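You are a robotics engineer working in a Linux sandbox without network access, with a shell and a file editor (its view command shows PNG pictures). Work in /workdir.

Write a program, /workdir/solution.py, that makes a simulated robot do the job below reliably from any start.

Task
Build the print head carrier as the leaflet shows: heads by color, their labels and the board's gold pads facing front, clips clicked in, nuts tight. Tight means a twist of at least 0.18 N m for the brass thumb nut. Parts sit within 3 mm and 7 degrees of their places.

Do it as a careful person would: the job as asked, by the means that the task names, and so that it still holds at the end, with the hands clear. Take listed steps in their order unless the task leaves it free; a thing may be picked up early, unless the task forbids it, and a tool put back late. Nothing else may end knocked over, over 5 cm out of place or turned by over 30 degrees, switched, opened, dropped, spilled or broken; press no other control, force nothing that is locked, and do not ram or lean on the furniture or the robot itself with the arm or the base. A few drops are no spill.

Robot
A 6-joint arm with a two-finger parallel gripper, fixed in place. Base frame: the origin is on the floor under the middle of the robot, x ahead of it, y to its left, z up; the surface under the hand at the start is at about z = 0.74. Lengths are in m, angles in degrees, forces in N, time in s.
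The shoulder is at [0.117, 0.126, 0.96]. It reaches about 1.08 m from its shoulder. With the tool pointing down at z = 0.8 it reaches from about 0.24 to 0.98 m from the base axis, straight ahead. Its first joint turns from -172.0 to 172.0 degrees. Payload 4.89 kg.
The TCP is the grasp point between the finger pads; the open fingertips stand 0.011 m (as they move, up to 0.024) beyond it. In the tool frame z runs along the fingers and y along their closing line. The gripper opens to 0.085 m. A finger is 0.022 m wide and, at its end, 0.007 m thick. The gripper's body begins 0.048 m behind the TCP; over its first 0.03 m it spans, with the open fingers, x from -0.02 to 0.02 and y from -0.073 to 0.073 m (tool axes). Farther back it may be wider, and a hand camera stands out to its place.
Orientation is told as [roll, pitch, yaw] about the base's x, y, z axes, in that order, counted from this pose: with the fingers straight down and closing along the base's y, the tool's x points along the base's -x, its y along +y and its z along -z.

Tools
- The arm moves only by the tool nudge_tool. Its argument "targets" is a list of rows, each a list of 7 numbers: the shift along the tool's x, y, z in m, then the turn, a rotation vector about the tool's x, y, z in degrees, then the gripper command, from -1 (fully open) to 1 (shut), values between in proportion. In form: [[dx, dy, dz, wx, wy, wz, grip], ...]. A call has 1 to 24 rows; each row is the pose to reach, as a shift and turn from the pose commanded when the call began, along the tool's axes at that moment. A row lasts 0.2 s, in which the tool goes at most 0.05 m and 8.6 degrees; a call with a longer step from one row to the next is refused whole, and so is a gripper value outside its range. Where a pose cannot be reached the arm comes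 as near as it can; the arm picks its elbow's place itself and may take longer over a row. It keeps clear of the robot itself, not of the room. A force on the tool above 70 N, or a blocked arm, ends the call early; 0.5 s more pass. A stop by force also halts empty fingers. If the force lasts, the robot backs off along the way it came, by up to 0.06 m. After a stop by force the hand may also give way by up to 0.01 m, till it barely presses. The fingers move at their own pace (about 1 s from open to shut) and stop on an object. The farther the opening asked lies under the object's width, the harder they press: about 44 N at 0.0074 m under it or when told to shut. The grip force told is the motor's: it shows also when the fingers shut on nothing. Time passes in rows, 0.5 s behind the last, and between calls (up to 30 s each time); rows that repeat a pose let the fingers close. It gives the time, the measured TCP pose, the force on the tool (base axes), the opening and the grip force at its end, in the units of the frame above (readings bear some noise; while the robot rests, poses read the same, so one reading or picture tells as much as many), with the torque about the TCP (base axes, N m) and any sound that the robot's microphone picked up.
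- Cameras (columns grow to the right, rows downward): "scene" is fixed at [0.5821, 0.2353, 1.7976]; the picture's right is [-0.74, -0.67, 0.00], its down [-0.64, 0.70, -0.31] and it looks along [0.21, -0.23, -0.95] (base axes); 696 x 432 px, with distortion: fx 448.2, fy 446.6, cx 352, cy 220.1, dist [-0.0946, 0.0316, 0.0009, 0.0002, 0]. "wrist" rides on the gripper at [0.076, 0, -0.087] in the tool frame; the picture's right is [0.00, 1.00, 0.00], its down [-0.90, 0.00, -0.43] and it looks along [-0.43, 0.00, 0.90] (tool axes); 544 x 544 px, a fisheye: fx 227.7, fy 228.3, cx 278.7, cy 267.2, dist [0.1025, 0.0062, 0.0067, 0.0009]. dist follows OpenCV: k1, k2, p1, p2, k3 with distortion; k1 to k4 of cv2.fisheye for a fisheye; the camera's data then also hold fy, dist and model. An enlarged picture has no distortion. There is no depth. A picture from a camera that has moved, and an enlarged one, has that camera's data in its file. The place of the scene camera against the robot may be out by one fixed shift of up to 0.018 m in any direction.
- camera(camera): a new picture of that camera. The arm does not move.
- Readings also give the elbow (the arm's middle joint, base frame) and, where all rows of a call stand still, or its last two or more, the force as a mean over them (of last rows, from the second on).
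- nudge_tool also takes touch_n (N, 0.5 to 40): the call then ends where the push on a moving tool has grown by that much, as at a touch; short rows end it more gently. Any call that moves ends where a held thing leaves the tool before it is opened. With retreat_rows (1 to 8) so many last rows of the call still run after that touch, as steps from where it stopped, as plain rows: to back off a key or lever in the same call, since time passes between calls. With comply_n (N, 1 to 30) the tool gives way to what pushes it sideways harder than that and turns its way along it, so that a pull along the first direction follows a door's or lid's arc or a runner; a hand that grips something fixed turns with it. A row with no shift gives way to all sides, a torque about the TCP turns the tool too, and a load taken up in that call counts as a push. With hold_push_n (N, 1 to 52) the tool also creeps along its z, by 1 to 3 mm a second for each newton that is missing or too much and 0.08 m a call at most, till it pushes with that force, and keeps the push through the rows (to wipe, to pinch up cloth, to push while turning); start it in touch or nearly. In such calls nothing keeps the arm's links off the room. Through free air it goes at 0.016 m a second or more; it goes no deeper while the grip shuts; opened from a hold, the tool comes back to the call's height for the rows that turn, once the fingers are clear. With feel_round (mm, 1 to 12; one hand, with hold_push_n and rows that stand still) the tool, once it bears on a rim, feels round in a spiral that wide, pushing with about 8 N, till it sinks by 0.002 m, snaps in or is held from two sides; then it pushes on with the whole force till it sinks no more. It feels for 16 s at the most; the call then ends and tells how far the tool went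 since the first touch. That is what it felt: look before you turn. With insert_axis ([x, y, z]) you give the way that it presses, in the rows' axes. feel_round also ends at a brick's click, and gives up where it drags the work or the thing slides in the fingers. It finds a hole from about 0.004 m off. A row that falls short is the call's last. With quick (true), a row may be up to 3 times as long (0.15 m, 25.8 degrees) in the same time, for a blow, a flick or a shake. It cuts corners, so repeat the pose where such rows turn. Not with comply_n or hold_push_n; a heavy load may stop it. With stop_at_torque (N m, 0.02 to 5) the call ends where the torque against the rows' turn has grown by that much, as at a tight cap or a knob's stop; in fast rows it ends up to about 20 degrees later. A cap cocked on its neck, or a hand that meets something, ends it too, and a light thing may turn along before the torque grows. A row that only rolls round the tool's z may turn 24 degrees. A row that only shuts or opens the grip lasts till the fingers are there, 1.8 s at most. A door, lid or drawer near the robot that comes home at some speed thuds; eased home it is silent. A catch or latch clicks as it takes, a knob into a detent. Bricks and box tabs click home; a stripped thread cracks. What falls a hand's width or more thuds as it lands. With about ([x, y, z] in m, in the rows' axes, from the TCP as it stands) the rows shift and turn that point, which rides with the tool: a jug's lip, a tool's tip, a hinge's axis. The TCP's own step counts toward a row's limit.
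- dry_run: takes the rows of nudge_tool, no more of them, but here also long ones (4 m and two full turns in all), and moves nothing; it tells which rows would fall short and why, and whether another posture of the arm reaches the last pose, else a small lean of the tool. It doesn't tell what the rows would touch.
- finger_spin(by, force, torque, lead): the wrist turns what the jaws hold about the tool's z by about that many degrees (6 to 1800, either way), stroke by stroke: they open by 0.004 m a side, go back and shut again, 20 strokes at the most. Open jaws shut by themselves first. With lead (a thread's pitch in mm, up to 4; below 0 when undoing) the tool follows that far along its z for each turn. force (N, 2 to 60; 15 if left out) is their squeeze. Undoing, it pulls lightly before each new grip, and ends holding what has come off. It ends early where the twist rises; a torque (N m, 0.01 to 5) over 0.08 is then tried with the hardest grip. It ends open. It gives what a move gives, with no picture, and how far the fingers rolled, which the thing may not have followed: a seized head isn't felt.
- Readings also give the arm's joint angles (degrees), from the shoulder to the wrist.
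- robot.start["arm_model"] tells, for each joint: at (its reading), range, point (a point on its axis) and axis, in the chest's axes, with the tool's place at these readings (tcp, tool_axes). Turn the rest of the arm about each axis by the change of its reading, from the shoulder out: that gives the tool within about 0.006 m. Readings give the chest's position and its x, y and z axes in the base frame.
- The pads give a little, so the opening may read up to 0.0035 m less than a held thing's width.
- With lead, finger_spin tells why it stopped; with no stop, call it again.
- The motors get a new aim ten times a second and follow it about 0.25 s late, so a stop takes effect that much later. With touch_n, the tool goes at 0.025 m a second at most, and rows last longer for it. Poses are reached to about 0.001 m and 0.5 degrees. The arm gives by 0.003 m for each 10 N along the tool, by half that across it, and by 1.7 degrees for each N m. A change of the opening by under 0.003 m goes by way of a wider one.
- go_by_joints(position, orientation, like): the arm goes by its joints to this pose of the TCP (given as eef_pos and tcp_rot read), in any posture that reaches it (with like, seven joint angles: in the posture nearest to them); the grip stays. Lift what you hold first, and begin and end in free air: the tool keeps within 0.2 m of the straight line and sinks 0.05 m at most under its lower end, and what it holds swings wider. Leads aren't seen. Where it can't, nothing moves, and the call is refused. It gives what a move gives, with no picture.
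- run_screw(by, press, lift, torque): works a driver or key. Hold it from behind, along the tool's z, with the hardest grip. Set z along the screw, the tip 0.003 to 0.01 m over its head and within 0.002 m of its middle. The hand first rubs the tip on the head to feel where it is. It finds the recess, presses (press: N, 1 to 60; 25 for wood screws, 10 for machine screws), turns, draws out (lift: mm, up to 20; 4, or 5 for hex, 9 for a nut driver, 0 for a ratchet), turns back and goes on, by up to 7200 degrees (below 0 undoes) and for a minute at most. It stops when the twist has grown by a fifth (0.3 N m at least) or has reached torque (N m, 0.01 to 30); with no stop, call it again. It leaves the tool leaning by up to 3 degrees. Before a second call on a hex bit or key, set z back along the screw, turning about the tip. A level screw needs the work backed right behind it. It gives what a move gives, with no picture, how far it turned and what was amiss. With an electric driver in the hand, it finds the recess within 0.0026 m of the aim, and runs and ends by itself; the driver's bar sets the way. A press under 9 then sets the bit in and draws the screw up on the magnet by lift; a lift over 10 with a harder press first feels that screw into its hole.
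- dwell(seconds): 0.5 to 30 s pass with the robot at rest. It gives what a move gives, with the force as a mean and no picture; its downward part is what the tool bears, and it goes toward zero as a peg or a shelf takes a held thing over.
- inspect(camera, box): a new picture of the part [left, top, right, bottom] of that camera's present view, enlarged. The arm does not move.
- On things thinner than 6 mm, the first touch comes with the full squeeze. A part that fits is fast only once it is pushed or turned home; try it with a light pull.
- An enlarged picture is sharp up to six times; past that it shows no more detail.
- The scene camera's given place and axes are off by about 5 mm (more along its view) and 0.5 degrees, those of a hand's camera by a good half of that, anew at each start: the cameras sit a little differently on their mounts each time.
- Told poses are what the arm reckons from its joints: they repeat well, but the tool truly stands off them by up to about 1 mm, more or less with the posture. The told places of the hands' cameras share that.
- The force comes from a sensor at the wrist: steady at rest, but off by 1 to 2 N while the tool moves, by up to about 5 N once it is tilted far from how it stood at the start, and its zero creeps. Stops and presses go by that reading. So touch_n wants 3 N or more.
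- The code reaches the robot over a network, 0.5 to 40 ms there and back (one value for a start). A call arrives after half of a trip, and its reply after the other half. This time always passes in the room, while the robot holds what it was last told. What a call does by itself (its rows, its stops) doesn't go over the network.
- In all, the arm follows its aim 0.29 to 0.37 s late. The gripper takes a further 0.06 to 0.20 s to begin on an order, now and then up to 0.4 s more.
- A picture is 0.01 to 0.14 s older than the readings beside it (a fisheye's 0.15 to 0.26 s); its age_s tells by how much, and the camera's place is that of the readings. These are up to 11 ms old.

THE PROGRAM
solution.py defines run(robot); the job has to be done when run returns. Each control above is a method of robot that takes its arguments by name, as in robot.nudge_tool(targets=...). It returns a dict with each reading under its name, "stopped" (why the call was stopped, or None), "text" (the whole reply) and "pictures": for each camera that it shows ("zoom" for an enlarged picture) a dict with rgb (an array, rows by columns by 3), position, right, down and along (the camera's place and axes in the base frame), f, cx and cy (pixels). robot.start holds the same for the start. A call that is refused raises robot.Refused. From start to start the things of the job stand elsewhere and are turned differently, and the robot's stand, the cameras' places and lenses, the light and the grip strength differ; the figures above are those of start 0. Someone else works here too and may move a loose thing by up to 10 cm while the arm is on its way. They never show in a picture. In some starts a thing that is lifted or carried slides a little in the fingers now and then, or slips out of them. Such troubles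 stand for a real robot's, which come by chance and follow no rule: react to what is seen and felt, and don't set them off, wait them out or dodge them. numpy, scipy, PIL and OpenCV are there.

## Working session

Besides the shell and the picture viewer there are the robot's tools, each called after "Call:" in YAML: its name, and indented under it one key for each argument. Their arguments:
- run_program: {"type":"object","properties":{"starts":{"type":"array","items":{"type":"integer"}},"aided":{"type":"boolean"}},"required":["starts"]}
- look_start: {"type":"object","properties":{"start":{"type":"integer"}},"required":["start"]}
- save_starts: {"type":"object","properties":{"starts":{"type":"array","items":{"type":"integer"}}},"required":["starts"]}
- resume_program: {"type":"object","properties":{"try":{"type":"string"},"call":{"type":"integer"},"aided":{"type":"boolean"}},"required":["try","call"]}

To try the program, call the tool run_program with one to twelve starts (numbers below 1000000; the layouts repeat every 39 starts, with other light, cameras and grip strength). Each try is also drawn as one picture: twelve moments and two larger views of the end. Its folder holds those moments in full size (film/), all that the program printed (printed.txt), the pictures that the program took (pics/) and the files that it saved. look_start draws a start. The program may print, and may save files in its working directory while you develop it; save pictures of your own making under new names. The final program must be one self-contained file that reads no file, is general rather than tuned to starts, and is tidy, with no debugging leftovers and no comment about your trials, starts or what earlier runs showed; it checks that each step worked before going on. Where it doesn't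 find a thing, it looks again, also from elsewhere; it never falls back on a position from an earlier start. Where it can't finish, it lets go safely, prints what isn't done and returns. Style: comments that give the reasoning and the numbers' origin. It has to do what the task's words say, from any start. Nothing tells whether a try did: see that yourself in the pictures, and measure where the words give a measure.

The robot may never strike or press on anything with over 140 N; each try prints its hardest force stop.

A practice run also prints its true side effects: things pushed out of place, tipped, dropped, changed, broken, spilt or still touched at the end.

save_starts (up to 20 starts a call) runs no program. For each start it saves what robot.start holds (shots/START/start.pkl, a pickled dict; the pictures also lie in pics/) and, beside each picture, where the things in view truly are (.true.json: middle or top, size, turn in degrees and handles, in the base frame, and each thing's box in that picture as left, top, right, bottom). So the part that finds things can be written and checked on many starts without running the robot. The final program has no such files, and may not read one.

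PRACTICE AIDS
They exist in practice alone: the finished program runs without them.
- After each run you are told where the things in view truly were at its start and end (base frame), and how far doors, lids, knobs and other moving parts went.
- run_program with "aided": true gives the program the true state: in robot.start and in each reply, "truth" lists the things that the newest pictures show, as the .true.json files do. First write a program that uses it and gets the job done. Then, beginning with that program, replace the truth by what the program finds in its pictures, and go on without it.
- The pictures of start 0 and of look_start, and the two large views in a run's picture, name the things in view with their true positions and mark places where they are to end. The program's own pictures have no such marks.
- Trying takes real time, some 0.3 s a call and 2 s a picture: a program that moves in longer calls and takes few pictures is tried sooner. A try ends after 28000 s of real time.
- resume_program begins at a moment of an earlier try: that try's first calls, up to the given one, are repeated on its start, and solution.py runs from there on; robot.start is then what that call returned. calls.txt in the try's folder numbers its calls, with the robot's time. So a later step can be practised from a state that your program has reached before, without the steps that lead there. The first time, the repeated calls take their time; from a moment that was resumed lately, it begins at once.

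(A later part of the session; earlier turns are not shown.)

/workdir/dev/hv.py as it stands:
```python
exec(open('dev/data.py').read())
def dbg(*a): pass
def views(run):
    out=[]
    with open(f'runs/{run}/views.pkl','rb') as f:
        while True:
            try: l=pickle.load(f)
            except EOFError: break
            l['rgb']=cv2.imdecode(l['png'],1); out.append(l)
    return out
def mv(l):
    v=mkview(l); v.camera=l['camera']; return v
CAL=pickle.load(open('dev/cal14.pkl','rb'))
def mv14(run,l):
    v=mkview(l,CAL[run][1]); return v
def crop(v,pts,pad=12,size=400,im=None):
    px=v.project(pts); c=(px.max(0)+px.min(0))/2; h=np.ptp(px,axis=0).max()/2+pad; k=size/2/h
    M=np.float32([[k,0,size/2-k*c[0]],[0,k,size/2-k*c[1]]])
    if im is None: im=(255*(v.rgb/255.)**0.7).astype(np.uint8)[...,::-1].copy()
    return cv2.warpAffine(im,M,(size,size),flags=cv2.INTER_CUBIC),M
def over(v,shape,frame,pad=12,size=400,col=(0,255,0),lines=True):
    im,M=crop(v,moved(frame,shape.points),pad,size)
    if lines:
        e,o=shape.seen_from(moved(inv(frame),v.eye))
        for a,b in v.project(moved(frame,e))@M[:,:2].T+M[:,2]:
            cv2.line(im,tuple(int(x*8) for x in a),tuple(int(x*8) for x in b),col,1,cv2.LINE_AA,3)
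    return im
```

```bash
cd /workdir && for r in runs/014*; do echo $r; awk '/===== brass/{f=1} /===== belt/{f=0} f' $r/dbg.txt | grep -E "down|spun|in hand|spin" | cut -c1-170; done | head -120; cat dev/c2.py | head -40; cat dev/b6.py
```

```text
runs/014_start0
 352 in hand A [-0.87 0.03 0.01 0.02 0.03 0. ] 0.76 broad [-0.13 0.31 -1.17 -0.02 1.22 0. ] 0.86
 364 in hand B [-0.86 0.25 0.05 -0. 0.06 0. ] 1.00 broad [-2.01 0.04 1.52 0.01 -0.54 0. ] 1.00
 375 down 0 0 off [0.3 0.12 5.89] F [ 0. -0.1 0.6] [0.01 0.00 0.01] 25.70 stopped in row 11: the force on the tool changed by as much as was asked; the commanded pose now
 433 spun 970.0 off [-0.09 -0.82 3.79] F [0. 0.4 1.7] [0.04 -0.03 -0.01] 38.40 None 
 502 spun 900.0 off [ 0.08 -0.44 3.49] F [ 0.1 -0.4 0.4] [0.05 0.02 -0.02] 38.40 None 
 544 spun 305.0 off [0.93 0.62 4.29] F [ 0.2 -0.3 0.4] [0.05 0.05 -0.02] 37.90 the twist at the wrist rose to the torque asked for 
 565 in hand A [-1.95 0.3 -0.03 0.01 -0.01 0. ] 0.91 broad [-2.4 0.27 0.65 0.01 -2.44 0. ] 0.92
 578 in hand B [-1.32 0.12 0.04 -0. 0.05 0. ] 0.92 broad [-1.47 0.09 -0.48 -0. -1.78 0. ] 0.83
 588 down 0 0 off [ 0.45 -0.3 5.89] F [-0.5 -0.6 0.9] [0.02 0.00 -0.03] 25.90 stopped in row 10: the force on the tool changed by as much as was asked; the commanded pose
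 637 spun 980.0 off [-0.19 -0.87 3.09] F [ 0.4 -0.5 0.7] [0.07 0.06 -0.02] 38.90 None 
 694 spun 900.0 off [-0.82 -1.93 3.7 ] F [ 0.3 -0.6 0.5] [0.11 0.04 -0.02] 39.60 None 
 730 spun 285.0 off [0.49 0.17 3.49] F [ 0.4 -0.5 0.5] [0.09 0.07 -0.02] 39.10 the twist at the wrist rose to the torque asked for 
runs/014_start1
 410 in hand A [-1.12 -0.17 0.03 0.01 0.07 -0. ] 1.00 broad [-4.53 -0.1 3.63 -0.01 0.62 -0. ] 1.00
 418 in hand B [-1.21 0.04 0.01 -0.02 0.07 0. ] 0.97 broad [-0.04 -0.01 -1.56 -0.02 3.4 0. ] 0.85
 430 down 0 0 off [-0.65 -0.09 5.81] F [-0.1 0. 1. ] [0.02 -0.01 0.00] 25.50 stopped in row 11: the force on the tool changed by as much as was asked; the commanded pose 
 488 spun 1140.0 off [ 0.35 -0.96 4.81] F [-0.3 0.1 0.4] [-0.01 -0.04 -0.01] 38.70 None 
 555 spun 900.0 off [ 0.26 -1.23 4.31] F [ 0.1 -0.4 0.2] [0.07 0.01 0.00] 38.50 None 
 588 spun 143.0 off [0.01 1.16 5.1 ] F [ 0. -0.3 0.1] [0.03 0.02 -0.02] 38.50 the twist at the wrist rose to the torque asked for 
 608 in hand A [-0.85 -0.06 -0.01 -0.02 0.05 0.02] 1.00 broad [ 0.54 0.08 -1.84 -0.06 1.12 0.02] 1.00
 628 set down [ 0.38 0.31 -0.26 0.07 0. 0.2 ] [ 0.5 -0.2 0.8] stopped in row 7: the force on the tool changed by as much as was asked; the commanded pose now lies on the 
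 648 in hand A [-1.02 -0.02 -0.09 -0.01 -0.05 0. ] 0.68 broad [-0.23 -0.1 -1.04 -0.02 -0.87 -0. ] 0.72
 661 in hand B [-0.63 0.05 0.06 -0.03 0.09 -0. ] 1.00 broad [-2.81 -0.35 2.06 -0. -3.14 0. ] 1.00
 672 down 0 0 off [-0.02 0.35 6.2 ] F [0.7 0.4 0.8] [-0.01 0.05 0.00] 25.20 stopped in row 6: the force on the tool changed by as much as was asked; the commanded pose no
 732 spun 970.0 off [-0.4 -0.5 4.3] F [0.1 0. 0.2] [-0.02 0.02 -0.01] 38.50 None 
 795 spun 900.0 off [-0.29 -0.45 3.79] F [ 0.1 -0.3 0. ] [0.04 0.07 -0.01] 38.50 None 
 831 spun 307.0 off [-0.25 0.53 4.3 ] F [ 0.3 -0.1 0.1] [0.02 0.06 -0.01] 38.50 the twist at the wrist rose to the torque asked for 
runs/014_start10
 403 in hand A [-0.6 0.09 0.05 -0. 0.08 -0. ] 1.00 broad [ 0.18 0.01 -1.67 0. -0.48 -0. ] 1.00
 412 in hand B [-1.09 0.01 -0.09 0. -0.07 -0. ] 0.97 broad [ 0.18 0.02 -1.63 0. -0.3 -0. ] 0.96
 426 down 0 0 off [-0.73 -0.2 6.21] F [0.1 0.3 0.6] [0.01 0.02 -0.03] 25.50 stopped in row 9: the force on the tool changed by as much as was asked; the commanded pose no
 495 spun 1140.0 off [ 0.94 -1.6 4.7 ] F [0.1 0.3 0. ] [-0.06 0.01 -0.01] 38.40 None 
 560 spun 900.0 off [ 0.81 -1.84 3.7 ] F [0.3 0.7 0. ] [-0.13 0.05 -0.03] 38.40 None 
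 586 spun 131.0 off [1.3 0.41 4. ] F [ 0.5 0.3 -0.2] [-0.03 0.06 -0.01] 38.40 the twist at the wrist rose to the torque asked for 
 605 in hand A [-0.65 0.01 -0.11 -0. -0.09 0. ] 1.00 broad [ 0.83 -0.04 -1.87 -0.01 -0.08 0. ] 1.00
 623 set down [-0.1 -0.1 -0.09 0.21 0.2 0.06] [0.6 1.8 0.4] stopped in row 9: the force on the tool changed by as much as was asked; the commanded pose now lies on the ro
 644 in hand A [-1.2 0.02 -0.14 0.01 -0.11 0. ] 1.00 broad [-0.1 0.01 -1.44 -0. -0.75 0. ] 1.00
 658 in hand B [-0.75 -0.14 0.06 0.02 0.07 -0. ] 1.00 broad [ 0.15 -0.03 -1.77 -0.01 -0.14 -0. ] 1.00
 669 down 0 0 off [ 0.37 -0.32 5.69] F [0.3 0.7 0.7] [-0.15 0.01 0.01] 25.20 stopped in row 11: the force on the tool changed by as much as was asked; the commanded pose 
 721 spun 970.0 off [ 0.15 -1.14 3.8 ] F [0.2 0.4 0.4] [-0.07 0.00 -0.02] 38.40 None 
 780 spun 900.0 off [-0.96 -1.23 2.29] F [-0.6 0.4 0.3] [-0.05 -0.03 -0.03] 38.40 None 
 821 spun 307.0 off [0.73 0.34 2.28] F [-0.2 0.5 -0.1] [-0.10 -0.03 0.00] 38.40 the twist at the wrist rose to the torque asked for 
runs/014_start11
 389 in hand A [-1.29 0.08 -0.09 0.01 -0.06 -0. ] 0.69 broad [-0.81 0.1 -0.73 0. -0.83 -0. ] 0.70
 398 in hand B [-1.45 0.15 -0.1 -0. -0.05 -0. ] 1.00 broad [-0.38 0.13 -1.24 0. -0.62 -0. ] 1.00
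 410 down 0 0 off [-0.16 0.16 6.4 ] F [0.4 0.7 0.9] [0.02 0.01 0.01] 25.30 stopped in row 10: the force on the tool changed by as much as was asked; the commanded pose no
 479 spun 1140.0 off [ 0.79 -1.3 3.61] F [0.3 0.8 1.6] [-0.03 0.05 -0.01] 38.40 None 
 545 spun 900.0 off [ 0.5 -0.77 3.69] F [-0.1 1. 1.1] [-0.03 -0.01 0.01] 38.40 None 
 608 spun 469.0 off [1.12 0.86 4.57] F [0.1 0.5 0. ] [-0.07 0.02 0.00] 38.40 None 
 662 spun 570.0 off [ 0.47 -0.2 4.37] F [-0.2 -0.2 0.4] [0.01 -0.01 0.00] 39.20 the twist at the wrist rose to the torque asked for 
 683 in hand A [-2.17 0.24 -0.13 -0.02 -0.05 -0. ] 0.95 broad [-0.68 0.08 -1.73 -0.01 -0.67 -0. ] 0.94
 695 in hand B [-1.61 0.21 0.03 0.01 0.07 -0. ] 1.00 broad [ 0.01 0.12 -2.59 -0.02 0.3 -0. ] 1.00
 705 down 0 0 off [0.28 0.27 5.5 ] F [0. 0.1 0.4] [-0.04 0.04 0.01] 25.30 stopped in row 7: the force on the tool changed by as much as was asked; the commanded pose now 
 757 spun 970.0 off [ 0.59 -1.67 3.11] F [ 0.2 -0.1 0.1] [0.02 0.05 0.03] 38.40 None 
 822 spun 900.0 off [ 0.35 -0.78 2.99] F [-0.2 0. 0.4] [0.00 -0.02 0.01] 38.40 None 
 897 spun 674.0 off [1.32 1.33 3.9 ] F [-0.2 0. 0.7] [0.00 -0.02 0.01] 38.40 None 
 953 spun 484.0 off [-0.45 2.03 4.04] F [-0.2 0.4 0.6] [-0.06 -0.01 0.02] 38.70 the twist at the wrist rose to the torque asked for 
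runs/014_start12
 458 in hand A [-1.3 0.21 -0.05 0.01 -0.04 -0. ] 0.94 broad [-2.48 0.18 1.51 0. -3.3 -0. ] 0.93
 469 in hand B [-0.82 0.23 0.05 -0.02 0.06 -0. ] 1.00 broad [-2.65 0.17 1.77 0. -3.41 -0. ] 1.00
 479 down 0 0 off [0.35 0.04 5.95] F [ 0.6 -0.5 -0.2] [0.04 0.05 -0.01] 25.80 stopped in row 7: the force on the tool changed by as much as was asked; the commanded pose 
 534 spun 960.0 off [ 0.91 -1.1 3.57] F [ 0.9 -0.9 1. ] [0.14 0.12 0.00] 38.80 None 
 598 spun 900.0 off [ 0.58 -0.53 4.56] F [ 0.5 0. -0.4] [0.00 0.06 0.00] 39.50 None 
 633 spun 302.0 off [0.89 0.47 4.36] F [-0.2 -0.2 -0.8] [0.02 -0.05 0.00] 38.40 the twist at the wrist rose to the torque asked for 
 653 in hand A [-0.66 0.31 -0.02 -0.02 -0.01 0.01] 0.78 broad [-1.37 0.33 0.7 -0.03 -2.39 0. ] 0.86
 662 in hand B [-0.48 0.02 0.08 0. 0.08 0. ] 1.00 broad [-1.1 0.03 0.84 -0.02 0.18 0. ] 1.00
 673 down 0 0 off [ 0.76 -0.14 5.68] F [ 0. -0.3 -0.1] [-0.02 -0.07 0.00] 25.10 stopped in row 7: the force on the tool changed by as much as was asked; the commanded pos
 728 spun 970.0 off [ 0.59 -0.45 4.18] F [0.3 0.1 0.1] [0.00 0.04 -0.01] 38.40 None 
 786 spun 900.0 off [0.04 0.09 2.98] F [ 0.6 -0.3 -0.3] [0.05 0.08 0.01] 38.40 None 
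 827 spun 328.0 off [-0.08 -0.2 3.18] F [ 0.2 0.2 -0.3] [-0.04 0.02 -0.01] 38.40 the twist at the wrist rose to the torque asked for 
runs/014_start2
 407 in hand A [-1.7 -0.28 -0.06 0.04 0.02 0. ] 0.84 broad [-0.4 -0.07 -2.15 -0.02 0.01 0. ] 0.86
 423 in hand B [-1.74 -0.29 0.02 0.01 0.09 0. ] 1.00 broad [-1.52 -0.06 -0.87 0. -0.57 0. ] 0.90
 435 down 0 0 off [ 0.63 -0.48 5.61] F [-0.8 -0.9 0.2] [0.07 -0.08 0.01] 25.20 stopped in row 9: the force on the tool changed by as much as was asked; the commanded pose
 503 spun 960.0 off [ 0.6 -2.36 4.21] F [-0.1 0.2 -0.1] [-0.01 -0.03 0.01] 38.40 None 
 575 spun 900.0 off [ 0.46 -1.93 4.29] F [-0.2 0. -0.3] [0.00 -0.04 0.02] 38.40 None 
 626 spun 377.0 off [-0.21 1.58 5.09] F [-0.6 0.4 0. ] [-0.07 -0.09 0.02] 38.40 the twist at the wrist rose to the torque asked for 
 647 in hand A [-1.17 -0.19 -0.05 0. 0.02 0. ] 0.74 broad [-0.96 -0.22 -0.55 -0. 2.31 0. ] 0.68
 658 in hand B [-1.07 -0.11 0.03 -0.01 0.04 0. ] 1.00 broad [-2.41 -0.17 1.14 -0.04 1.92 0. ] 1.00
 671 down 0 0 off [0.54 0.07 5.78] F [ 0.1 -0.1 0.3] [-0.09 -0.09 0.05] 25.20 stopped in row 12: the force on the tool changed by as much as was asked; the commanded pose
 734 spun 970.0 off [ 0.04 -0.8 4.37] F [-0.2 -0.4 0.9] [0.03 -0.05 0.03] 38.40 None 
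 798 spun 900.0 off [ 0.44 -1.01 5.48] F [-0.8 -0.1 0.5] [0.02 -0.12 0.05] 38.40 None 
 860 spun 461.0 off [-1.1 0.67 5.28] F [-0.3 -0.2 0. ] [0.02 -0.05 0.03] 38.90 the twist at the wrist rose to the torque asked for 
runs/014_start3
 465 in hand A [-1.56 0.13 -0.07 0.03 -0.03 -0. ] 1.00 broad [-0.65 0.08 -0.96 0.01 -1.29 0. ] 0.92
 479 in hand B [-0.95 0.1 0.08 0.01 0.07 0. ] 0.92 broad [-1.79 -0.15 0.52 0.01 -2.44 0. ] 1.00
 490 down 0 0 off [ 0.48 -0.32 5.85] F [ 0. -0.6 0.7] [0.04 -0.05 0.01] 25.90 stopped in row 11: the force on the tool changed by as much as was asked; the commanded pose
 542 spun 970.0 off [ 0.32 -1.52 3.65] F [-0.3 -0.4 -0.3] [0.05 -0.05 0.00] 38.70 None 
 602 spun 900.0 off [ 0.27 -1.26 3.15] F [-0.4 0. 0.2] [-0.02 -0.06 -0.01] 38.40 None 
 638 spun 308.0 off [0.42 0.04 3.54] F [-0.4 -0.4 -0.1] [0.04 -0.07 0.00] 39.20 the twist at the wrist rose to the torque asked for 
 658 in hand A [-0.83 -0.43 -0.02 0.02 -0.02 0.01] 0.91 broad [-1.53 -0.35 0.85 0.01 -2.05 0. ] 0.90
 665 in hand B [-0.57 0.26 0.06 -0.01 0.06 -0. ] 1.00 broad [-1.79 0.18 1.03 0.02 -2.58 -0. ] 1.00
 674 down 0 0 off [0.57 0.5 5.97] F [-0.3 -0.5 0.8] [-0.02 -0.15 0.01] 25.90 stopped in row 6: the force on the tool changed by as much as was asked; the commanded pose n
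 720 spun 970.0 off [ 0.95 -1.08 3.78] F [-0.2 -0.4 0.3] [0.05 -0.06 0.01] 38.70 None 
 773 spun 900.0 off [ 0.66 -0.84 3.47] F [-0.3 -0.2 0. ] [0.03 -0.06 -0.01] 38.70 None 
 810 spun 303.0 off [0.99 0.96 3.46] F [-0.6 -0.4 -0.1] [0.05 -0.10 -0.01] 39.20 the twist at the wrist rose to the torque asked for 
runs/014_start4
 517 in hand A [-0.79 0.04 -0.12 -0.01 -0.1 0. ] 0.92 broad [ 0.69 0.14 -1.78 0. -0.64 0. ] 0.92
 527 in hand B [-0.85 -0. -0.06 -0.01 -0.04 -0. ] 0.98 broad [ 0.81 0.13 -1.92 0.01 -0.33 0. ] 0.92
 538 down 0 0 off [-1.08 0.09 6.11] F [0.3 0.3 0.8] [0.08 0.04 0.02] 25.90 stopped in row 10: the force on the tool changed by as much as was asked; the commanded pose no
 599 spun 1140.0 off [ 0.71 -0.55 4.42] F [ 0.5 -0.6 0.3] [0.09 0.06 0.01] 38.90 None 
 665 spun 900.0 off [ 0.42 -0.54 2.62] F [0.7 0. 0.9] [0.00 0.08 0.01] 38.90 None 
 690 spun 128.0 off [1.02 0.21 2.72] F [-0.2 -0.5 0.3] [0.08 -0.03 0.01] 39.70 the twist at the wrist rose to the torque asked for 
 714 in hand A [-1.34 -0.29 -0.05 0.02 -0.01 -0. ] 1.00 broad [-3.49 0.03 2.13 0.01 -1.83 0. ] 0.80
 727 in hand B [-0.97 0.21 0.05 0. 0.04 0. ] 0.92 broad [-2.72 0.26 2.18 0. -1.56 0. ] 1.00
 738 down 0 0 off [0.12 0.31 5.51] F [ 0.8 -0.5 1.4] [0.05 0.10 0.00] 25.10 stopped in row 11: the force on the tool changed by as much as was asked; the commanded pose n
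 793 spun 970.0 off [ 0.11 -0.38 3.41] F [ 0.3 -0.4 0.1] [0.05 0.05 0.01] 38.30 None 
 858 spun 900.0 off [ 0.39 -0.59 2.5 ] F [ 0.7 -0.6 1.6] [0.05 0.08 0.01] 38.30 None 
 901 spun 304.0 off [0.86 0.96 3.51] F [0.4 0.1 0.3] [-0.01 0.06 0.00] 38.30 the twist at the wrist rose to the torque asked for 
runs/014_start6
 432 in hand A [-1.05 0.16 -0.06 0.01 -0.04 -0. ] 0.96 broad [-2.76 -0.09 2.44 0.01 -4.01 0. ] 1.00
 454 in hand A [-0.41 0.22 -0.02 0.03 -0.03 0. ] 0.89 broad [ 1.6 0.11 -2.36 0. -0.05 0. ] 0.75
 462 in hand B [-0.48 0.13 0. 0.01 0.04 0. ] 0.88 broad [-0.07 0.2 -0.19 0.01 -1.77 0. ] 0.83
 472 down 0 0 off [0.74 0.04 5.96] F [ 0. -0.8 0. ] [0.06 0.05 0.02] 25.80 stopped in row 7: the force on the tool changed by as much as was asked; the commanded pose now
 529 spun 960.0 off [0.03 0.01 3.66] F [0. 0.1 0.3] [-0.01 0.01 0.00] 39.90 None 
 586 spun 900.0 off [ 0.1 -0.31 3.46] F [0.3 0. 0.4] [0.02 0.04 0.01] 39.90 None 
 661 spun 678.0 off [-0.86 0.01 4.06] F [0.1 0.4 0.1] [-0.05 0.02 0.00] 38.80 None 
 728 spun 706.0 off [0.42 1.08 4.27] F [-0.3 0. -0.5] [0.00 -0.03 0.00] 39.50 None 
 786 in hand A [-1.22 0.15 -0.1 0.01 -0.05 0. ] 0.89 broad [-1.48 0.33 0.62 0.01 2.03 0. ] 0.87
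exec(open('dev/hv.py').read())
def dbg(*a): print(*a)
for l in views(sys.argv[1]):
    if l.get('kind')==sys.argv[2] and l['tag'] in 'AB':
        k=KINDS[l['kind']]; spot_held(mv(l),l['mount'],Load(k,k.rests[0],l['held'],0),l['tag']=='A')
exec(open('dev/hv.py').read())
last=[0]
def dbg(*a): last[0]=a
st={}
for r in sorted(glob.glob('runs/014_*')):
    run=r[5:]; L=views(run); mount=MOUNT@CAL[run][1]
    for i,l in enumerate(L):
        if l['tag'] not in 'AB': continue
        k=KINDS[l['kind']]; v=mv14(run,l)
        if l['tag']=='A':
            load=Load(k,k.rests[0],l['held'],0); h,s=spot_held(v,mount,load,True); A=np.r_[last[0][2],s]; load.held=h if s>.6 else load.held
            if s<.7: print(run,i,k.name,'A',A)
        else:
            h,s=spot_held(v,mount,load,False); Bv=np.r_[last[0][2],s]; st.setdefault(k.name,[]).append(np.r_[A[[0,6]],Bv[[0,2,4,6]]])
            if s<.8 or abs(Bv[2])>.5 or abs(Bv[0])>.5 or abs(Bv[4])>.7: print(run,i,k.name,'A',A[[0,2,6]],'B',Bv[[0,2,4,6]])
for k,a in st.items(): print(f'{k:20s} med',np.median(a,0),'sd',np.std(a,0))
```

```bash
cd /workdir; grep -n "finger_spin" runs/014_start6/calls.txt runs/014_start11/calls.txt | cut -c1-400; grep -n -A3 "spun 678\|spun 706\|spun 469" runs/014_start6/dbg.txt runs/014_start11/dbg.txt | cut -c1-900; ls runs/014_start6
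```

```text
runs/014_start6/calls.txt:205:205 416.0 s finger_spin
runs/014_start6/calls.txt:206:206 478.7 s finger_spin
runs/014_start6/calls.txt:207:207 562.0 s finger_spin
runs/014_start6/calls.txt:208:208 633.5 s finger_spin
runs/014_start6/calls.txt:250:250 767.2 s finger_spin
runs/014_start6/calls.txt:251:251 831.1 s finger_spin
runs/014_start6/calls.txt:252:252 905.7 s finger_spin
runs/014_start6/calls.txt:253:253 973.0 s finger_spin
runs/014_start11/calls.txt:144:144 321.1 s finger_spin
runs/014_start11/calls.txt:145:145 384.3 s finger_spin
runs/014_start11/calls.txt:146:146 449.1 s finger_spin
runs/014_start11/calls.txt:147:147 508.1 s finger_spin
runs/014_start11/calls.txt:172:172 612.1 s finger_spin
runs/014_start11/calls.txt:173:173 674.3 s finger_spin
runs/014_start11/calls.txt:174:174 755.3 s finger_spin
runs/014_start11/calls.txt:175:175 819.9 s finger_spin
runs/014_start6/dbg.txt:123: 661 spun 678.0 off [-0.86 0.01 4.06] F [0.1 0.4 0.1] [-0.05 0.02 0.00] 38.80 None 
runs/014_start6/dbg.txt:124: 728 spun 706.0 off [0.42 1.08 4.27] F [-0.3 0. -0.5] [0.00 -0.03 0.00] 39.50 None 
runs/014_start6/dbg.txt-125- 733  pic 61 done
runs/014_start6/dbg.txt-126- 733 ===== brass thumb nut 637.40
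runs/014_start6/dbg.txt-127- 753 bias [ 0.43 0.5 -0.02] [ 0.48 0.21 -0.01]
--
runs/014_start11/dbg.txt:92: 608 spun 469.0 off [1.12 0.86 4.57] F [0.1 0.5 0. ] [-0.07 0.02 0.00] 38.40 None 
runs/014_start11/dbg.txt-93- 662 spun 570.0 off [ 0.47 -0.2 4.37] F [-0.2 -0.2 0.4] [0.01 -0.01 0.00] 39.20 the twist at the wrist rose to the torque asked for 
runs/014_start11/dbg.txt-94- 667  pic 44 done
runs/014_start11/dbg.txt-95- 667 ===== brass thumb nut 512.00
calls.txt
dbg.txt
film
film.png
pics
printed.txt
solution.py
views.pkl
```

```bash
cd /workdir && cat > solution.py <<'EOF'
import numpy as np
def run(robot):
    r = robot.start
    print(r["text"][:600])
    for k in range(3):
        r = robot.finger_spin(by=1800, lead=1.0, torque=0.3)
        print("----", r["text"][:900])
        if r["stopped"]: break
    r = robot.nudge_tool(targets=[[0,0,0,0,0,0,1]]*3)
    print("shut", r["opening"], r["grasp_force"], r["torque"], r["contact_force"])
    for k in range(10):
        r = robot.nudge_tool(targets=[[0,0,0,0,0,2,1]]*3)
        print("roll", r["tcp_rot"], r["opening"], r["grasp_force"], r["torque"], r["contact_force"], r["stopped"])
    r = robot.nudge_tool(targets=[[0,0,0,0,0,0,0]]*3)
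EOF
```

```text
(no output)
```

Call:
resume_program:
  try: "014_start6"
  call: 206
  aided: true

```text
start 6: the program ran to its end; ended at 688 s after 15 calls; force stops 0; side effects: none; picture: runs/016_start6/film.png
truly, at the start (base frame, m): rod bearing middle [0.759, -0.077, 0.75], turned -151.0 degrees; rod bearing middle [0.911, 0.415, 0.75], turned -4.0 degrees; oil felt middle [0.579, 0.144, 0.75], turned -8.0 degrees; bearing cover middle [0.749, 0.29, 0.749], turned 98.0 degrees; contact board middle [0.905, 0.287, 0.769], turned -84.0 degrees; brass thumb nut middle [0.667, 0.432, 0.748], turned -104.0 degrees; brass thumb nut middle [0.754, 0.423, 0.748], turned -60.0 degrees; encoder fork middle [0.935, -0.298, 0.753], turned -150.0 degrees; line sensor middle [0.718, -0.286, 0.754], turned 143.0 degrees; cable clamp middle [0.539, 0.064, 0.752], turned -150.0 degrees; belt anchor middle [0.509, -0.11, 0.751], turned -160.0 degrees; black print head middle [0.775, -0.152, 0.772], turned -92.0 degrees; cyan print head middle [0.679, -0.157, 0.772], turned -85.0 degrees; magenta print head middle [0.792, -0.232, 0.772], turned -74.0 degrees; yellow print head middle [0.694, -0.219, 0.772], turned 156.0 degrees; latch bar middle [0.712, -0.37, 0.747], turned -51.0 degrees
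truly, at the end (base frame, m): rod bearing middle [0.783, 0.037, 0.774], turned -90.0 degrees; rod bearing middle [0.783, 0.093, 0.774], turned 90.0 degrees; bearing cover middle [0.784, 0.064, 0.793], turned -90.0 degrees; contact board middle [0.905, 0.287, 0.769], turned -84.0 degrees; brass thumb nut middle [0.647, 0.29, 0.748], turned -54.0 degrees; brass thumb nut middle [0.783, 0.119, 0.798], turned -116.0 degrees; encoder fork middle [0.935, -0.298, 0.753], turned -150.0 degrees; line sensor middle [0.718, -0.286, 0.754], turned 143.0 degrees; belt anchor middle [0.509, -0.11, 0.751], turned -160.0 degrees; black print head middle [0.775, -0.152, 0.772], turned -92.0 degrees; cyan print head middle [0.679, -0.157, 0.772], turned -85.0 degrees; magenta print head middle [0.792, -0.232, 0.772], turned -74.0 degrees; yellow print head middle [0.694, -0.219, 0.772], turned 156.0 degrees; latch bar middle [0.712, -0.37, 0.747], turned -51.0 degrees; slotted block middle [0.905, 0.287, 0.749], turned -84.0 degrees; carrier leaflet middle [0.973, -0.023, 0.873], turned -102.0 degrees

tcp_rot: [0.2, -0.1, -150.5]
contact_force: [0.3, 0.0, 0.4]
mean force: [0.08, 0.17, 0.33]
torque: [0.02, 0.04, 0.01]
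opening: 0.0399
grasp_force: 0.1
joint angles: [-1.1, 42.4, 0.0, 79.4, 121.9, 90.2, 149.4]
elbow: [0.3469, 0.0012, 1.2741]
chest position: [-0.0002, -0.0001, 0.9601]
chest axes: [[1.0, 0.0, 0.0], [0.0, 1.0, 0.0], [0.0, 0.0, 1.0]]
fingers rolled: 900.0
strokes: 6
---- t: 538.8
eef_pos: [0.7825, 0.1191, 0.8258]
tcp_rot: [0.1, -1.0, -33.6]
contact_force: [-0.3, 0.0, 0.0]
mean force: [-0.14, 0.01, 0.08]
torque: [-0.01, -0.03, 0.0]
opening: 0.0395
grasp_force: 0.1
joint angles: [-1.0, 42.1, 0.0, 80.1, 123.1, 90.5, 32.5]
elbow: [0.345, 0.002, 1.275]
chest position: [-0.0002, -0.0001, 0.9601]
chest axes: [[1.0, 0.0, 0.0], [0.0, 1.0, 0.0], [0.0, 0.0, 1.0]]
fingers rolled: 483.0
strokes: 6
---- t: 609.0
eef_pos: [0.782, 0.1185, 0.8262]
tcp_rot: [-1.3, 0.4, 82.7]
contact_force: [0.1, 0.1, -0.5]
mean force: [-0.11, 0.06, -0.33]
torque: [-0.01, 0.02, 0.0]
opening: 0.0384
grasp_force: 0.1
joint angles: [-1.1, 41.9, 0.0, 80.6, 123.7, 90.6, -83.7]
elbow: [0.3441, 0.0022, 1.2761]
chest position: [-0.0002, -0.0001, 0.9601]
chest axes: [[1.0, 0.0, 0.0], [0.0, 1.0, 0.0], [0.0, 0.0, 1.0]]
fingers rolled: 484.0
strokes: 8
---- t: 672.1
eef_pos: [0.7821, 0.1192, 0.8264]
tcp_rot: [0.8, 0.7, -147.8]
contact_force: [0.0, 0.0, -0.4]
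mean force: [-0.03, 0.03, -0.18]
torque: [0.01, 0.0, -0.01]
opening: 0.0391
grasp_force: 0.0
joint angles: [-1.1, 42.0, 0.0, 80.3, 123.3, 90.3, 146.7]
elbow: [0.3441, 0.0022, 1.2761]
chest position: [-0.0002, -0.0001, 0.9601]
chest axes: [[1.0, 0.0, 0.0], [0.0, 1.0, 0.0], [0.0, 0.0, 1.0]]
fingers rolled: 770.0
strokes: 7
shut 0.0258 23.0 [-0.01, -0.02, -0.01] [-0.1, 0.1, -0.1]
roll [0.7, 0.7, -149.6] 0.0258 22.7 [-0.01, 0.04, 0.09] [0.2, 0.2, -0.3] None
roll [0.7, 0.7, -151.9] 0.0255 22.2 [0.08, 0.08, 0.06] [0.4, -0.2, -0.2] None
roll [0.9, 1.1, -153.8] 0.0255 23.4 [0.0, 0.02, 0.04] [-0.2, 0.1, -0.3] None
roll [0.8, 1.1, -156.0] 0.0255 22.1 [-0.03, 0.02, -0.03] [-0.2, 0.4, 0.3] None
roll [0.8, 1.1, -158.0] 0.0251 22.8 [0.0, 0.04, 0.03] [0.0, -0.1, 0.0] None
roll [0.8, 1.1, -159.9] 0.0251 22.9 [0.0, 0.03, 0.1] [0.4, 0.0, 0.0] None
roll [0.8, 1.1, -161.7] 0.0251 22.7 [-0.1, -0.05, 0.16] [-0.2, 0.3, -0.4] None
roll [0.7, 1.1, -163.7] 0.0251 22.5 [-0.09, 0.03, 0.23] [-0.1, -0.5, -0.5] None
roll [0.7, 1.1, -165.5] 0.0255 23.0 [0.09, 0.04, 0.22] [0.2, 0.6, -0.3] None
roll [0.7, 1.1, -167.7] 0.0255 22.9 [0.05, 0.02, 0.18] [0.0, 0.0, 0.1] None
```

```bash
cd /workdir && for r in runs/014*; do echo -n "$r "; grep -m3 gripped $r/dbg.txt | awk '{printf "%s ", $5}'; echo; done; cat > solution.py <<'EOF'
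import numpy as np
def nut(robot):
    r = robot.camera(camera="wrist")
    t = [t for t in r["truth"] if "nut" in t["name"] and t["centre"][2] > 0.78]
    return [{k: v for k, v in x.items() if k in ("centre", "yaw")} for x in t], t
def run(robot):
    print(nut(robot)[1])
    for tq in (0.06, 0.1, 0.14, 0.18, 0.21, 0.24, 0.27, 0.3):
        r = robot.finger_spin(by=720 if tq < 0.07 else 200, lead=1.0 if tq < 0.07 else 0.01, torque=tq)
        print(tq, r["t"], r["fingers rolled"], r["strokes"], r["stopped"], r["eef_pos"], nut(robot)[0])
EOF
```

```text
runs/014_start0 43.80 43.90 43.80 
runs/014_start1 36.80 36.80 36.40 
runs/014_start10 39.70 39.30 39.80 
runs/014_start11 23.50 24.00 23.50 
runs/014_start12 31.70 31.50 32.00 
runs/014_start2 23.90 23.90 24.00 
runs/014_start3 44.60 36.70 45.30 
runs/014_start4 27.20 32.60 32.90 
runs/014_start6 23.00 22.60 23.10 
runs/014_start9 39.40 38.90 38.90 
```

Call:
resume_program:
  try: "014_start6"
  call: 206
  aided: true

```text
start 6: the program ran to its end; ended at 668 s after 17 calls; force stops 0; side effects: none; picture: runs/017_start6/film.png
truly, at the start (base frame, m): rod bearing middle [0.759, -0.077, 0.75], turned -151.0 degrees; rod bearing middle [0.911, 0.415, 0.75], turned -4.0 degrees; oil felt middle [0.579, 0.144, 0.75], turned -8.0 degrees; bearing cover middle [0.749, 0.29, 0.749], turned 98.0 degrees; contact board middle [0.905, 0.287, 0.769], turned -84.0 degrees; brass thumb nut middle [0.667, 0.432, 0.748], turned -104.0 degrees; brass thumb nut middle [0.754, 0.423, 0.748], turned -60.0 degrees; encoder fork middle [0.935, -0.298, 0.753], turned -150.0 degrees; line sensor middle [0.718, -0.286, 0.754], turned 143.0 degrees; cable clamp middle [0.539, 0.064, 0.752], turned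 -150.0 degrees; belt anchor middle [0.509, -0.11, 0.751], turned -160.0 degrees; black print head middle [0.775, -0.152, 0.772], turned -92.0 degrees; cyan print head middle [0.679, -0.157, 0.772], turned -85.0 degrees; magenta print head middle [0.792, -0.232, 0.772], turned -74.0 degrees; yellow print head middle [0.694, -0.219, 0.772], turned 156.0 degrees; latch bar middle [0.712, -0.37, 0.747], turned -51.0 degrees
truly, at the end (base frame, m): rod bearing middle [0.783, 0.037, 0.774], turned -90.0 degrees; rod bearing middle [0.783, 0.093, 0.774], turned 90.0 degrees; oil felt middle [0.783, 0.065, 0.774], turned -90.0 degrees; bearing cover middle [0.784, 0.064, 0.793], turned -90.0 degrees; contact board middle [0.905, 0.287, 0.769], turned -84.0 degrees; brass thumb nut middle [0.647, 0.29, 0.748], turned -54.0 degrees; brass thumb nut middle [0.783, 0.119, 0.798], turned -113.0 degrees; encoder fork middle [0.935, -0.298, 0.753], turned -150.0 degrees; line sensor middle [0.718, -0.286, 0.754], turned 143.0 degrees; belt anchor middle [0.509, -0.11, 0.751], turned -160.0 degrees; black print head middle [0.775, -0.152, 0.772], turned -92.0 degrees; cyan print head middle [0.679, -0.157, 0.772], turned -85.0 degrees; magenta print head middle [0.792, -0.232, 0.772], turned -74.0 degrees; yellow print head middle [0.694, -0.219, 0.772], turned 156.0 degrees; latch bar middle [0.712, -0.37, 0.747], turned -51.0 degrees; slotted block middle [0.905, 0.287, 0.749], turned -84.0 degrees
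[{'name': 'brass thumb nut', 'centre': [0.783, 0.119, 0.799], 'size': [0.026, 0.026, 0.016], 'yaw': -154.0, 'tilt': 0, 'foot_top_z': [0.791, 0.807]}]
0.06 513.9 280.0 4 the twist at the wrist rose to the torque asked for [0.7834, 0.1184, 0.8252] [{'centre': [0.783, 0.119, 0.798], 'yaw': -102.0}]
0.1 525.9 1.0 2 the twist at the wrist rose to the torque asked for [0.7833, 0.1184, 0.8254] [{'centre': [0.783, 0.119, 0.798], 'yaw': -104.0}]
0.14 538.3 0.0 2 the twist at the wrist rose to the torque asked for [0.7833, 0.1184, 0.8255] [{'centre': [0.783, 0.119, 0.798], 'yaw': -107.0}]
0.18 550.4 0.0 2 the twist at the wrist rose to the torque asked for [0.7832, 0.1184, 0.8257] [{'centre': [0.783, 0.119, 0.798], 'yaw': -109.0}]
0.21 562.5 0.0 2 the twist at the wrist rose to the torque asked for [0.7829, 0.1183, 0.826] [{'centre': [0.783, 0.119, 0.798], 'yaw': -109.0}]
0.24 590.2 200.0 4 None [0.7823, 0.1193, 0.8259] [{'centre': [0.783, 0.119, 0.798], 'yaw': -110.0}]
0.27 642.3 200.0 6 None [0.7825, 0.1191, 0.8268] [{'centre': [0.783, 0.119, 0.798], 'yaw': -112.0}]
0.3 668.2 200.0 3 None [0.7818, 0.1191, 0.8274] [{'centre': [0.783, 0.119, 0.798], 'yaw': -113.0}]
```

```bash
cd /workdir && sed -n 200,206p runs/014_start6/calls.txt; cat > solution.py <<'EOF'
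import numpy as np
def run(robot):
    def go(*rows, **kw):
        r = robot.nudge_tool(targets=[[x/1000, y/1000, z/1000, 0, 0, 0, 1] for x, y, z in rows], **kw)
        return r
    def show(tag, r): print(tag, np.round(1000*(np.array(r["eef_pos"]) - p0), 1), r["contact_force"], r["torque"], r["opening"], (r["stopped"] or "")[:30], r.get("heard"))
    def wiggle():
        show("  +y", go((0, 1, 0), (0, 2, 0), (0, 2, 0), (0, 2, 0)))
        show("  -y", go((0, -1, 0), (0, -2, 0), (0, -3, 0), (0, -4, 0), (0, -4, 0), (0, -4, 0)))
        show("  0 ", go((0, 1, 0), (0, 2, 0), (0, 2, 0), (0, 2, 0)))
    p0 = np.array(robot.start["eef_pos"])
    show("start", robot.start)
    wiggle()
    last = 0
    for x in (1.5, 2.5, 3.5, -1.5, -2.5):
        show("up", go((0, 0, -2), (0, 0, -4), (x - last, 0, -4), (x - last, 0, -4)))
        last = x
        show(f"down {x}", go(*[(0, 0, 1.3*k) for k in range(1, 9)], touch_n=8))
        wiggle()
    show("up", go((0, 0, -2), (0, 0, -4), (-last, 0, -4), (-last, 0, -4)))
    show(f"down 0", go(*[(0, 0, 1.3*k) for k in range(1, 9)], touch_n=8))
EOF
```

```text
200 348.3 s nudge_tool
201 348.3 s inspect
202 349.6 s nudge_tool
203 351.5 s nudge_tool
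204 352.9 s nudge_tool
205 416.0 s finger_spin
206 478.7 s finger_spin
```

Call:
resume_program:
  try: "014_start6"
  call: 204
  aided: true

```text
start 6: the program ran to its end; ended at 403 s after 30 calls; force stops 0; side effects: pc nut2 is still touched; picture: runs/018_start6/film.png
truly, at the start (base frame, m): rod bearing middle [0.759, -0.077, 0.75], turned -151.0 degrees; rod bearing middle [0.911, 0.415, 0.75], turned -4.0 degrees; oil felt middle [0.579, 0.144, 0.75], turned -8.0 degrees; bearing cover middle [0.749, 0.29, 0.749], turned 98.0 degrees; contact board middle [0.905, 0.287, 0.769], turned -84.0 degrees; brass thumb nut middle [0.667, 0.432, 0.748], turned -104.0 degrees; brass thumb nut middle [0.754, 0.423, 0.748], turned -60.0 degrees; encoder fork middle [0.935, -0.298, 0.753], turned -150.0 degrees; line sensor middle [0.718, -0.286, 0.754], turned 143.0 degrees; cable clamp middle [0.539, 0.064, 0.752], turned -150.0 degrees; belt anchor middle [0.509, -0.11, 0.751], turned -160.0 degrees; black print head middle [0.775, -0.152, 0.772], turned -92.0 degrees; cyan print head middle [0.679, -0.157, 0.772], turned -85.0 degrees; magenta print head middle [0.792, -0.232, 0.772], turned -74.0 degrees; yellow print head middle [0.694, -0.219, 0.772], turned 156.0 degrees; latch bar middle [0.712, -0.37, 0.747], turned -51.0 degrees
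truly, at the end (base frame, m): bearing cover middle [0.783, 0.065, 0.793], turned -90.0 degrees; contact board middle [0.905, 0.287, 0.769], turned -84.0 degrees; brass thumb nut middle [0.647, 0.29, 0.748], turned -54.0 degrees; brass thumb nut middle [0.783, 0.116, 0.805], turned -105.0 degrees; encoder fork middle [0.935, -0.298, 0.753], turned -150.0 degrees; line sensor middle [0.718, -0.286, 0.754], turned 143.0 degrees; cable clamp middle [0.539, 0.064, 0.752], turned -150.0 degrees; belt anchor middle [0.509, -0.11, 0.751], turned -160.0 degrees; black print head middle [0.775, -0.152, 0.772], turned -92.0 degrees; cyan print head middle [0.679, -0.157, 0.772], turned -85.0 degrees; magenta print head middle [0.792, -0.232, 0.772], turned -74.0 degrees; yellow print head middle [0.694, -0.219, 0.772], turned 156.0 degrees; latch bar middle [0.712, -0.37, 0.747], turned -51.0 degrees; slotted block middle [0.905, 0.287, 0.749], turned -84.0 degrees; carrier leaflet middle [0.973, -0.023, 0.873], turned -102.0 degrees
start [0. 0. 0.] [-0.6, -3.3, -0.3] [-0.07, -0.03, 0.04] 0.0258  None
  +y [ 0.1  0.1 -0.1] [-6.2, -3.7, 1.0] [-0.08, 0.08, 0.04] 0.0258  None
  -y [-0.1  0.  -0.1] [6.0, -2.8, -1.3] [-0.05, -0.03, 0.03] 0.0258  None
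  0  [ 0.   0.  -0.1] [-0.2, -2.9, -0.4] [-0.11, -0.02, 0.02] 0.0258  None
up [0.1 2.6 3.9] [-0.1, -0.4, -0.4] [0.05, -0.02, 0.0] 0.0258  None
down 1.5 [ 0.2  2.6 -0.6] [0.3, 0.0, -0.2] [0.02, 0.03, 0.01] 0.0251 stopped in row 8: the force on None
  +y [ 0.6  2.5 -0.5] [-5.6, -0.8, 1.6] [0.04, 0.05, 0.02] 0.0251  None
  -y [-0.3  2.3 -0.6] [3.9, 0.1, -1.1] [0.02, -0.05, 0.02] 0.0251  None
  0  [-0.2  2.3 -0.7] [0.5, -0.3, -0.5] [0.04, 0.02, 0.0] 0.0251  None
up [-0.4  3.3  3.1] [0.0, -0.2, -0.8] [0.04, -0.01, -0.01] 0.0251  None
down 2.5 [ 0.2  2.9 -0.6] [0.0, -0.2, 0.1] [0.05, -0.01, 0.01] 0.0251 stopped in row 8: the force on None
  +y [ 0.5  2.8 -0.7] [-5.1, -0.9, 1.7] [-0.01, 0.07, 0.0] 0.0251  None
  -y [-0.4  2.8 -0.7] [4.5, -1.3, -0.8] [0.02, -0.11, 0.02] 0.0251  None
  0  [ 0.   3.1 -0.8] [0.1, -0.7, -0.3] [0.02, -0.01, 0.01] 0.0251  None
up [-0.2  4.3  2.8] [-0.3, -0.1, -0.6] [0.03, -0.04, -0.01] 0.0251  None
down 3.5 [ 0.2  3.9 -0.9] [-0.1, 0.1, -0.1] [-0.01, -0.01, 0.01] 0.0251 stopped in row 8: the force on None
  +y [ 0.6  3.8 -0.8] [-5.6, -0.7, 1.7] [-0.02, 0.09, 0.0] 0.0251  None
  -y [-0.3  3.7 -0.7] [3.8, -1.8, -1.0] [0.09, -0.12, 0.02] 0.0251  None
  0  [ 0.1  4.  -0.8] [-0.1, -1.1, -0.4] [0.05, -0.04, 0.01] 0.0251  None
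up [ 0.2 -0.9  2.9] [0.0, 0.0, -0.8] [0.0, 0.02, 0.0] 0.0251  None
down -1.5 [ 0.2 -0.9  0. ] [0.0, -0.4, -0.5] [0.05, 0.01, 0.02] 0.0251 stopped in row 7: the force on None
  +y [ 2.4 -0.7 -0.1] [-0.3, -0.2, -0.4] [0.01, 0.01, 0.01] 0.0251  None
  -y [-1.4 -0.8 -0.2] [-0.1, -0.2, -0.3] [0.03, 0.01, 0.0] 0.0251  None
  0  [ 0.3 -0.6 -0.2] [0.0, -0.2, -0.3] [0.03, 0.02, 0.0] 0.0251  None
up [ 0.3 -1.7  3.6] [-0.5, -0.1, -0.6] [0.02, -0.07, 0.0] 0.0251  None
down -2.5 [ 0.6 -1.6 -0.2] [-0.1, -0.4, 0.2] [0.05, 0.01, 0.01] 0.0251 stopped in row 8: the force on None
  +y [ 2.3 -1.6 -0.2] [-0.8, -0.5, 0.1] [0.06, -0.05, 0.0] 0.0251  None
  -y [-1.6 -1.7 -0.2] [-0.2, -0.2, -0.1] [0.04, -0.02, 0.01] 0.0251  None
  0  [ 0.4 -1.5 -0.3] [-0.1, -0.3, -0.2] [0.05, -0.01, 0.02] 0.0251  None
up [0.1 0.4 3.5] [-0.2, -0.3, -0.5] [0.04, -0.01, -0.01] 0.0251  None
down 0 [ 0.6  0.3 -0.5] [0.0, -0.6, -0.2] [0.07, -0.01, 0.01] 0.0251 stopped in row 8: the force on None
```

```bash
cd /workdir && grep -n -B3 -A14 "finger_spin" dev/src_014/70_job.py; cat dev/hv.py; cat dev/layout.py | head -60
```

```text
238-                break
239-        if seat.kind is NUT:
240-            for _ in range(4):
241:                self.hand.note(self.robot.finger_spin(by=1800, lead=1.0, torque=0.3))
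242-                state(f"spun {self.hand.reply.get('fingers rolled')}")  #DBG
243-                if self.hand.reply["stopped"]:
244-                    break
245-        else:
246-            self.feel_to(shift(0, 0, -7) @ aside, step=1.3, force=18)
247-            state("pushed")  #DBG
248-        self.let_go(load.width, 16)
249-        self.bench.fitted.append(seat)
250-        keep("done", self.eye.at(moved(goal, load.shape.points), 25), goal=goal, n=len(self.bench.fitted), carrier=self.bench.carrier, kind=load.kind.name)  #DBG
251-
252-    def fit_part(self, seat):
253-        kind = seat.kind
254-        for _ in range(4):
255-            part = self.examine(kind)
exec(open('dev/data.py').read())
def dbg(*a): pass
def views(run):
    out=[]
    with open(f'runs/{run}/views.pkl','rb') as f:
        while True:
            try: l=pickle.load(f)
            except EOFError: break
            l['rgb']=cv2.imdecode(l['png'],1); out.append(l)
    return out
def mv(l):
    v=mkview(l); v.camera=l['camera']; return v
CAL=pickle.load(open('dev/cal14.pkl','rb'))
def mv14(run,l):
    v=mkview(l,CAL[run][1]); return v
def crop(v,pts,pad=12,size=400,im=None):
    px=v.project(pts); c=(px.max(0)+px.min(0))/2; h=np.ptp(px,axis=0).max()/2+pad; k=size/2/h
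    M=np.float32([[k,0,size/2-k*c[0]],[0,k,size/2-k*c[1]]])
    if im is None: im=(255*(v.rgb/255.)**0.7).astype(np.uint8)[...,::-1].copy()
    return cv2.warpAffine(im,M,(size,size),flags=cv2.INTER_CUBIC),M
def over(v,shape,frame,pad=12,size=400,col=(0,255,0),lines=True):
    im,M=crop(v,moved(frame,shape.points),pad,size)
    if lines:
        e,o=shape.seen_from(moved(inv(frame),v.eye))
        for a,b in v.project(moved(frame,e))@M[:,:2].T+M[:,2]:
            cv2.line(im,tuple(int(x*8) for x in a),tuple(int(x*8) for x in b),col,1,cv2.LINE_AA,3)
    return im
exec(open('dev/hv.py').read())
def carrier_of(s):
    import os
    if os.path.exists('dev/carriers.pkl'): return pickle.load(open('dev/carriers.pkl','rb'))[s]
    out={}
    for k in range(20):
        st=pickle.load(open(f'shots/{k}/start.pkl','rb')); pic=st['pictures']['scene']
        # locate the carrier in the scene picture by its grey plate: best of a 50 mm grid
        R=np.c_[pic['right'],pic['down'],pic['along']]; P=np.array(pic['position'])*1000; im=pic['rgb'].astype(np.float32)
        best=[]
        for x in (709,759,809,859,909):
            for y in (-135,-85,-35,15,65,115,165,215):
                g=np.array([[x+a,y+b,750] for a in range(-75,76,10) for b in range(-105,106,10)],float)
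                q=(g-P)@R; px=np.int32(pic['f']*q[:,:2]/q[:,2:]+[pic['cx'],pic['cy']]); px=np.clip(px,0,[im.shape[1]-1,im.shape[0]-1])
                c=im[px[:,1],px[:,0]]; best.append((np.mean(np.log((c[:,2]+10)/(c[:,0]+10))),x,y))
        out[k]=on_table(*max(best)[1:],-90)
    pickle.dump(out,open('dev/carriers.pkl','wb')); return out[s]
def world(s):
    st=pickle.load(open(f'shots/{s}/start.pkl','rb')); arm=Kinematics(st); B=Bench(carrier_of(s))
    for k,F in truth(s): B.parts.append(Part(k,k.rests[0],F@inv(k.rests[0].frame)))
    return arm,B,Planner(arm,B)
def lean_tilt(tool): return np.degrees(np.arcsin(tool[2,0])).round(),np.degrees(np.arcsin(tool[2,1])).round()
def play(P,B,out,seats=SEATS):
    for seat in seats:
        for n in range(6):
            part=min((p for p in B.parts if p.kind is seat.kind),key=lambda p:norm(p.middle-P.arm.base))
            d=P.direct(part,seat)
            if d:
                lt=lean_tilt(part.frame@d[0].taking)
                if lt[1]: out.append(f'{seat.kind.name} tilt {lt}')
                B.parts.remove(part); B.fitted.append(seat)
                if seat.kind is BOARD: B.fixtures.append((STAND,part.frame))
                break
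            m=P.restage(part)
            if not m:
                nb=P.blocker(part,seat); out.append(f'{seat.kind.name} blocked by {nb and nb.kind.name}'); part=nb; m=nb and P.restage(nb)
                if not m: out.append('FAIL'); return
            out.append(f'{part.kind.name.split()[-1]}>{lean_tilt(part.frame@m[0].taking)}' + (f' t{part.rest.tipped}{m[3].tipped} {lean_tilt(m[2]@m[0].holding)} c{m[0].cost:.0f}' if part.rest.tipped else ''))
            B.parts.remove(part); B.parts.append(Part(part.kind,m[3],m[2]@inv(m[3].frame)))
        else: out.append('LOOP'); return
```

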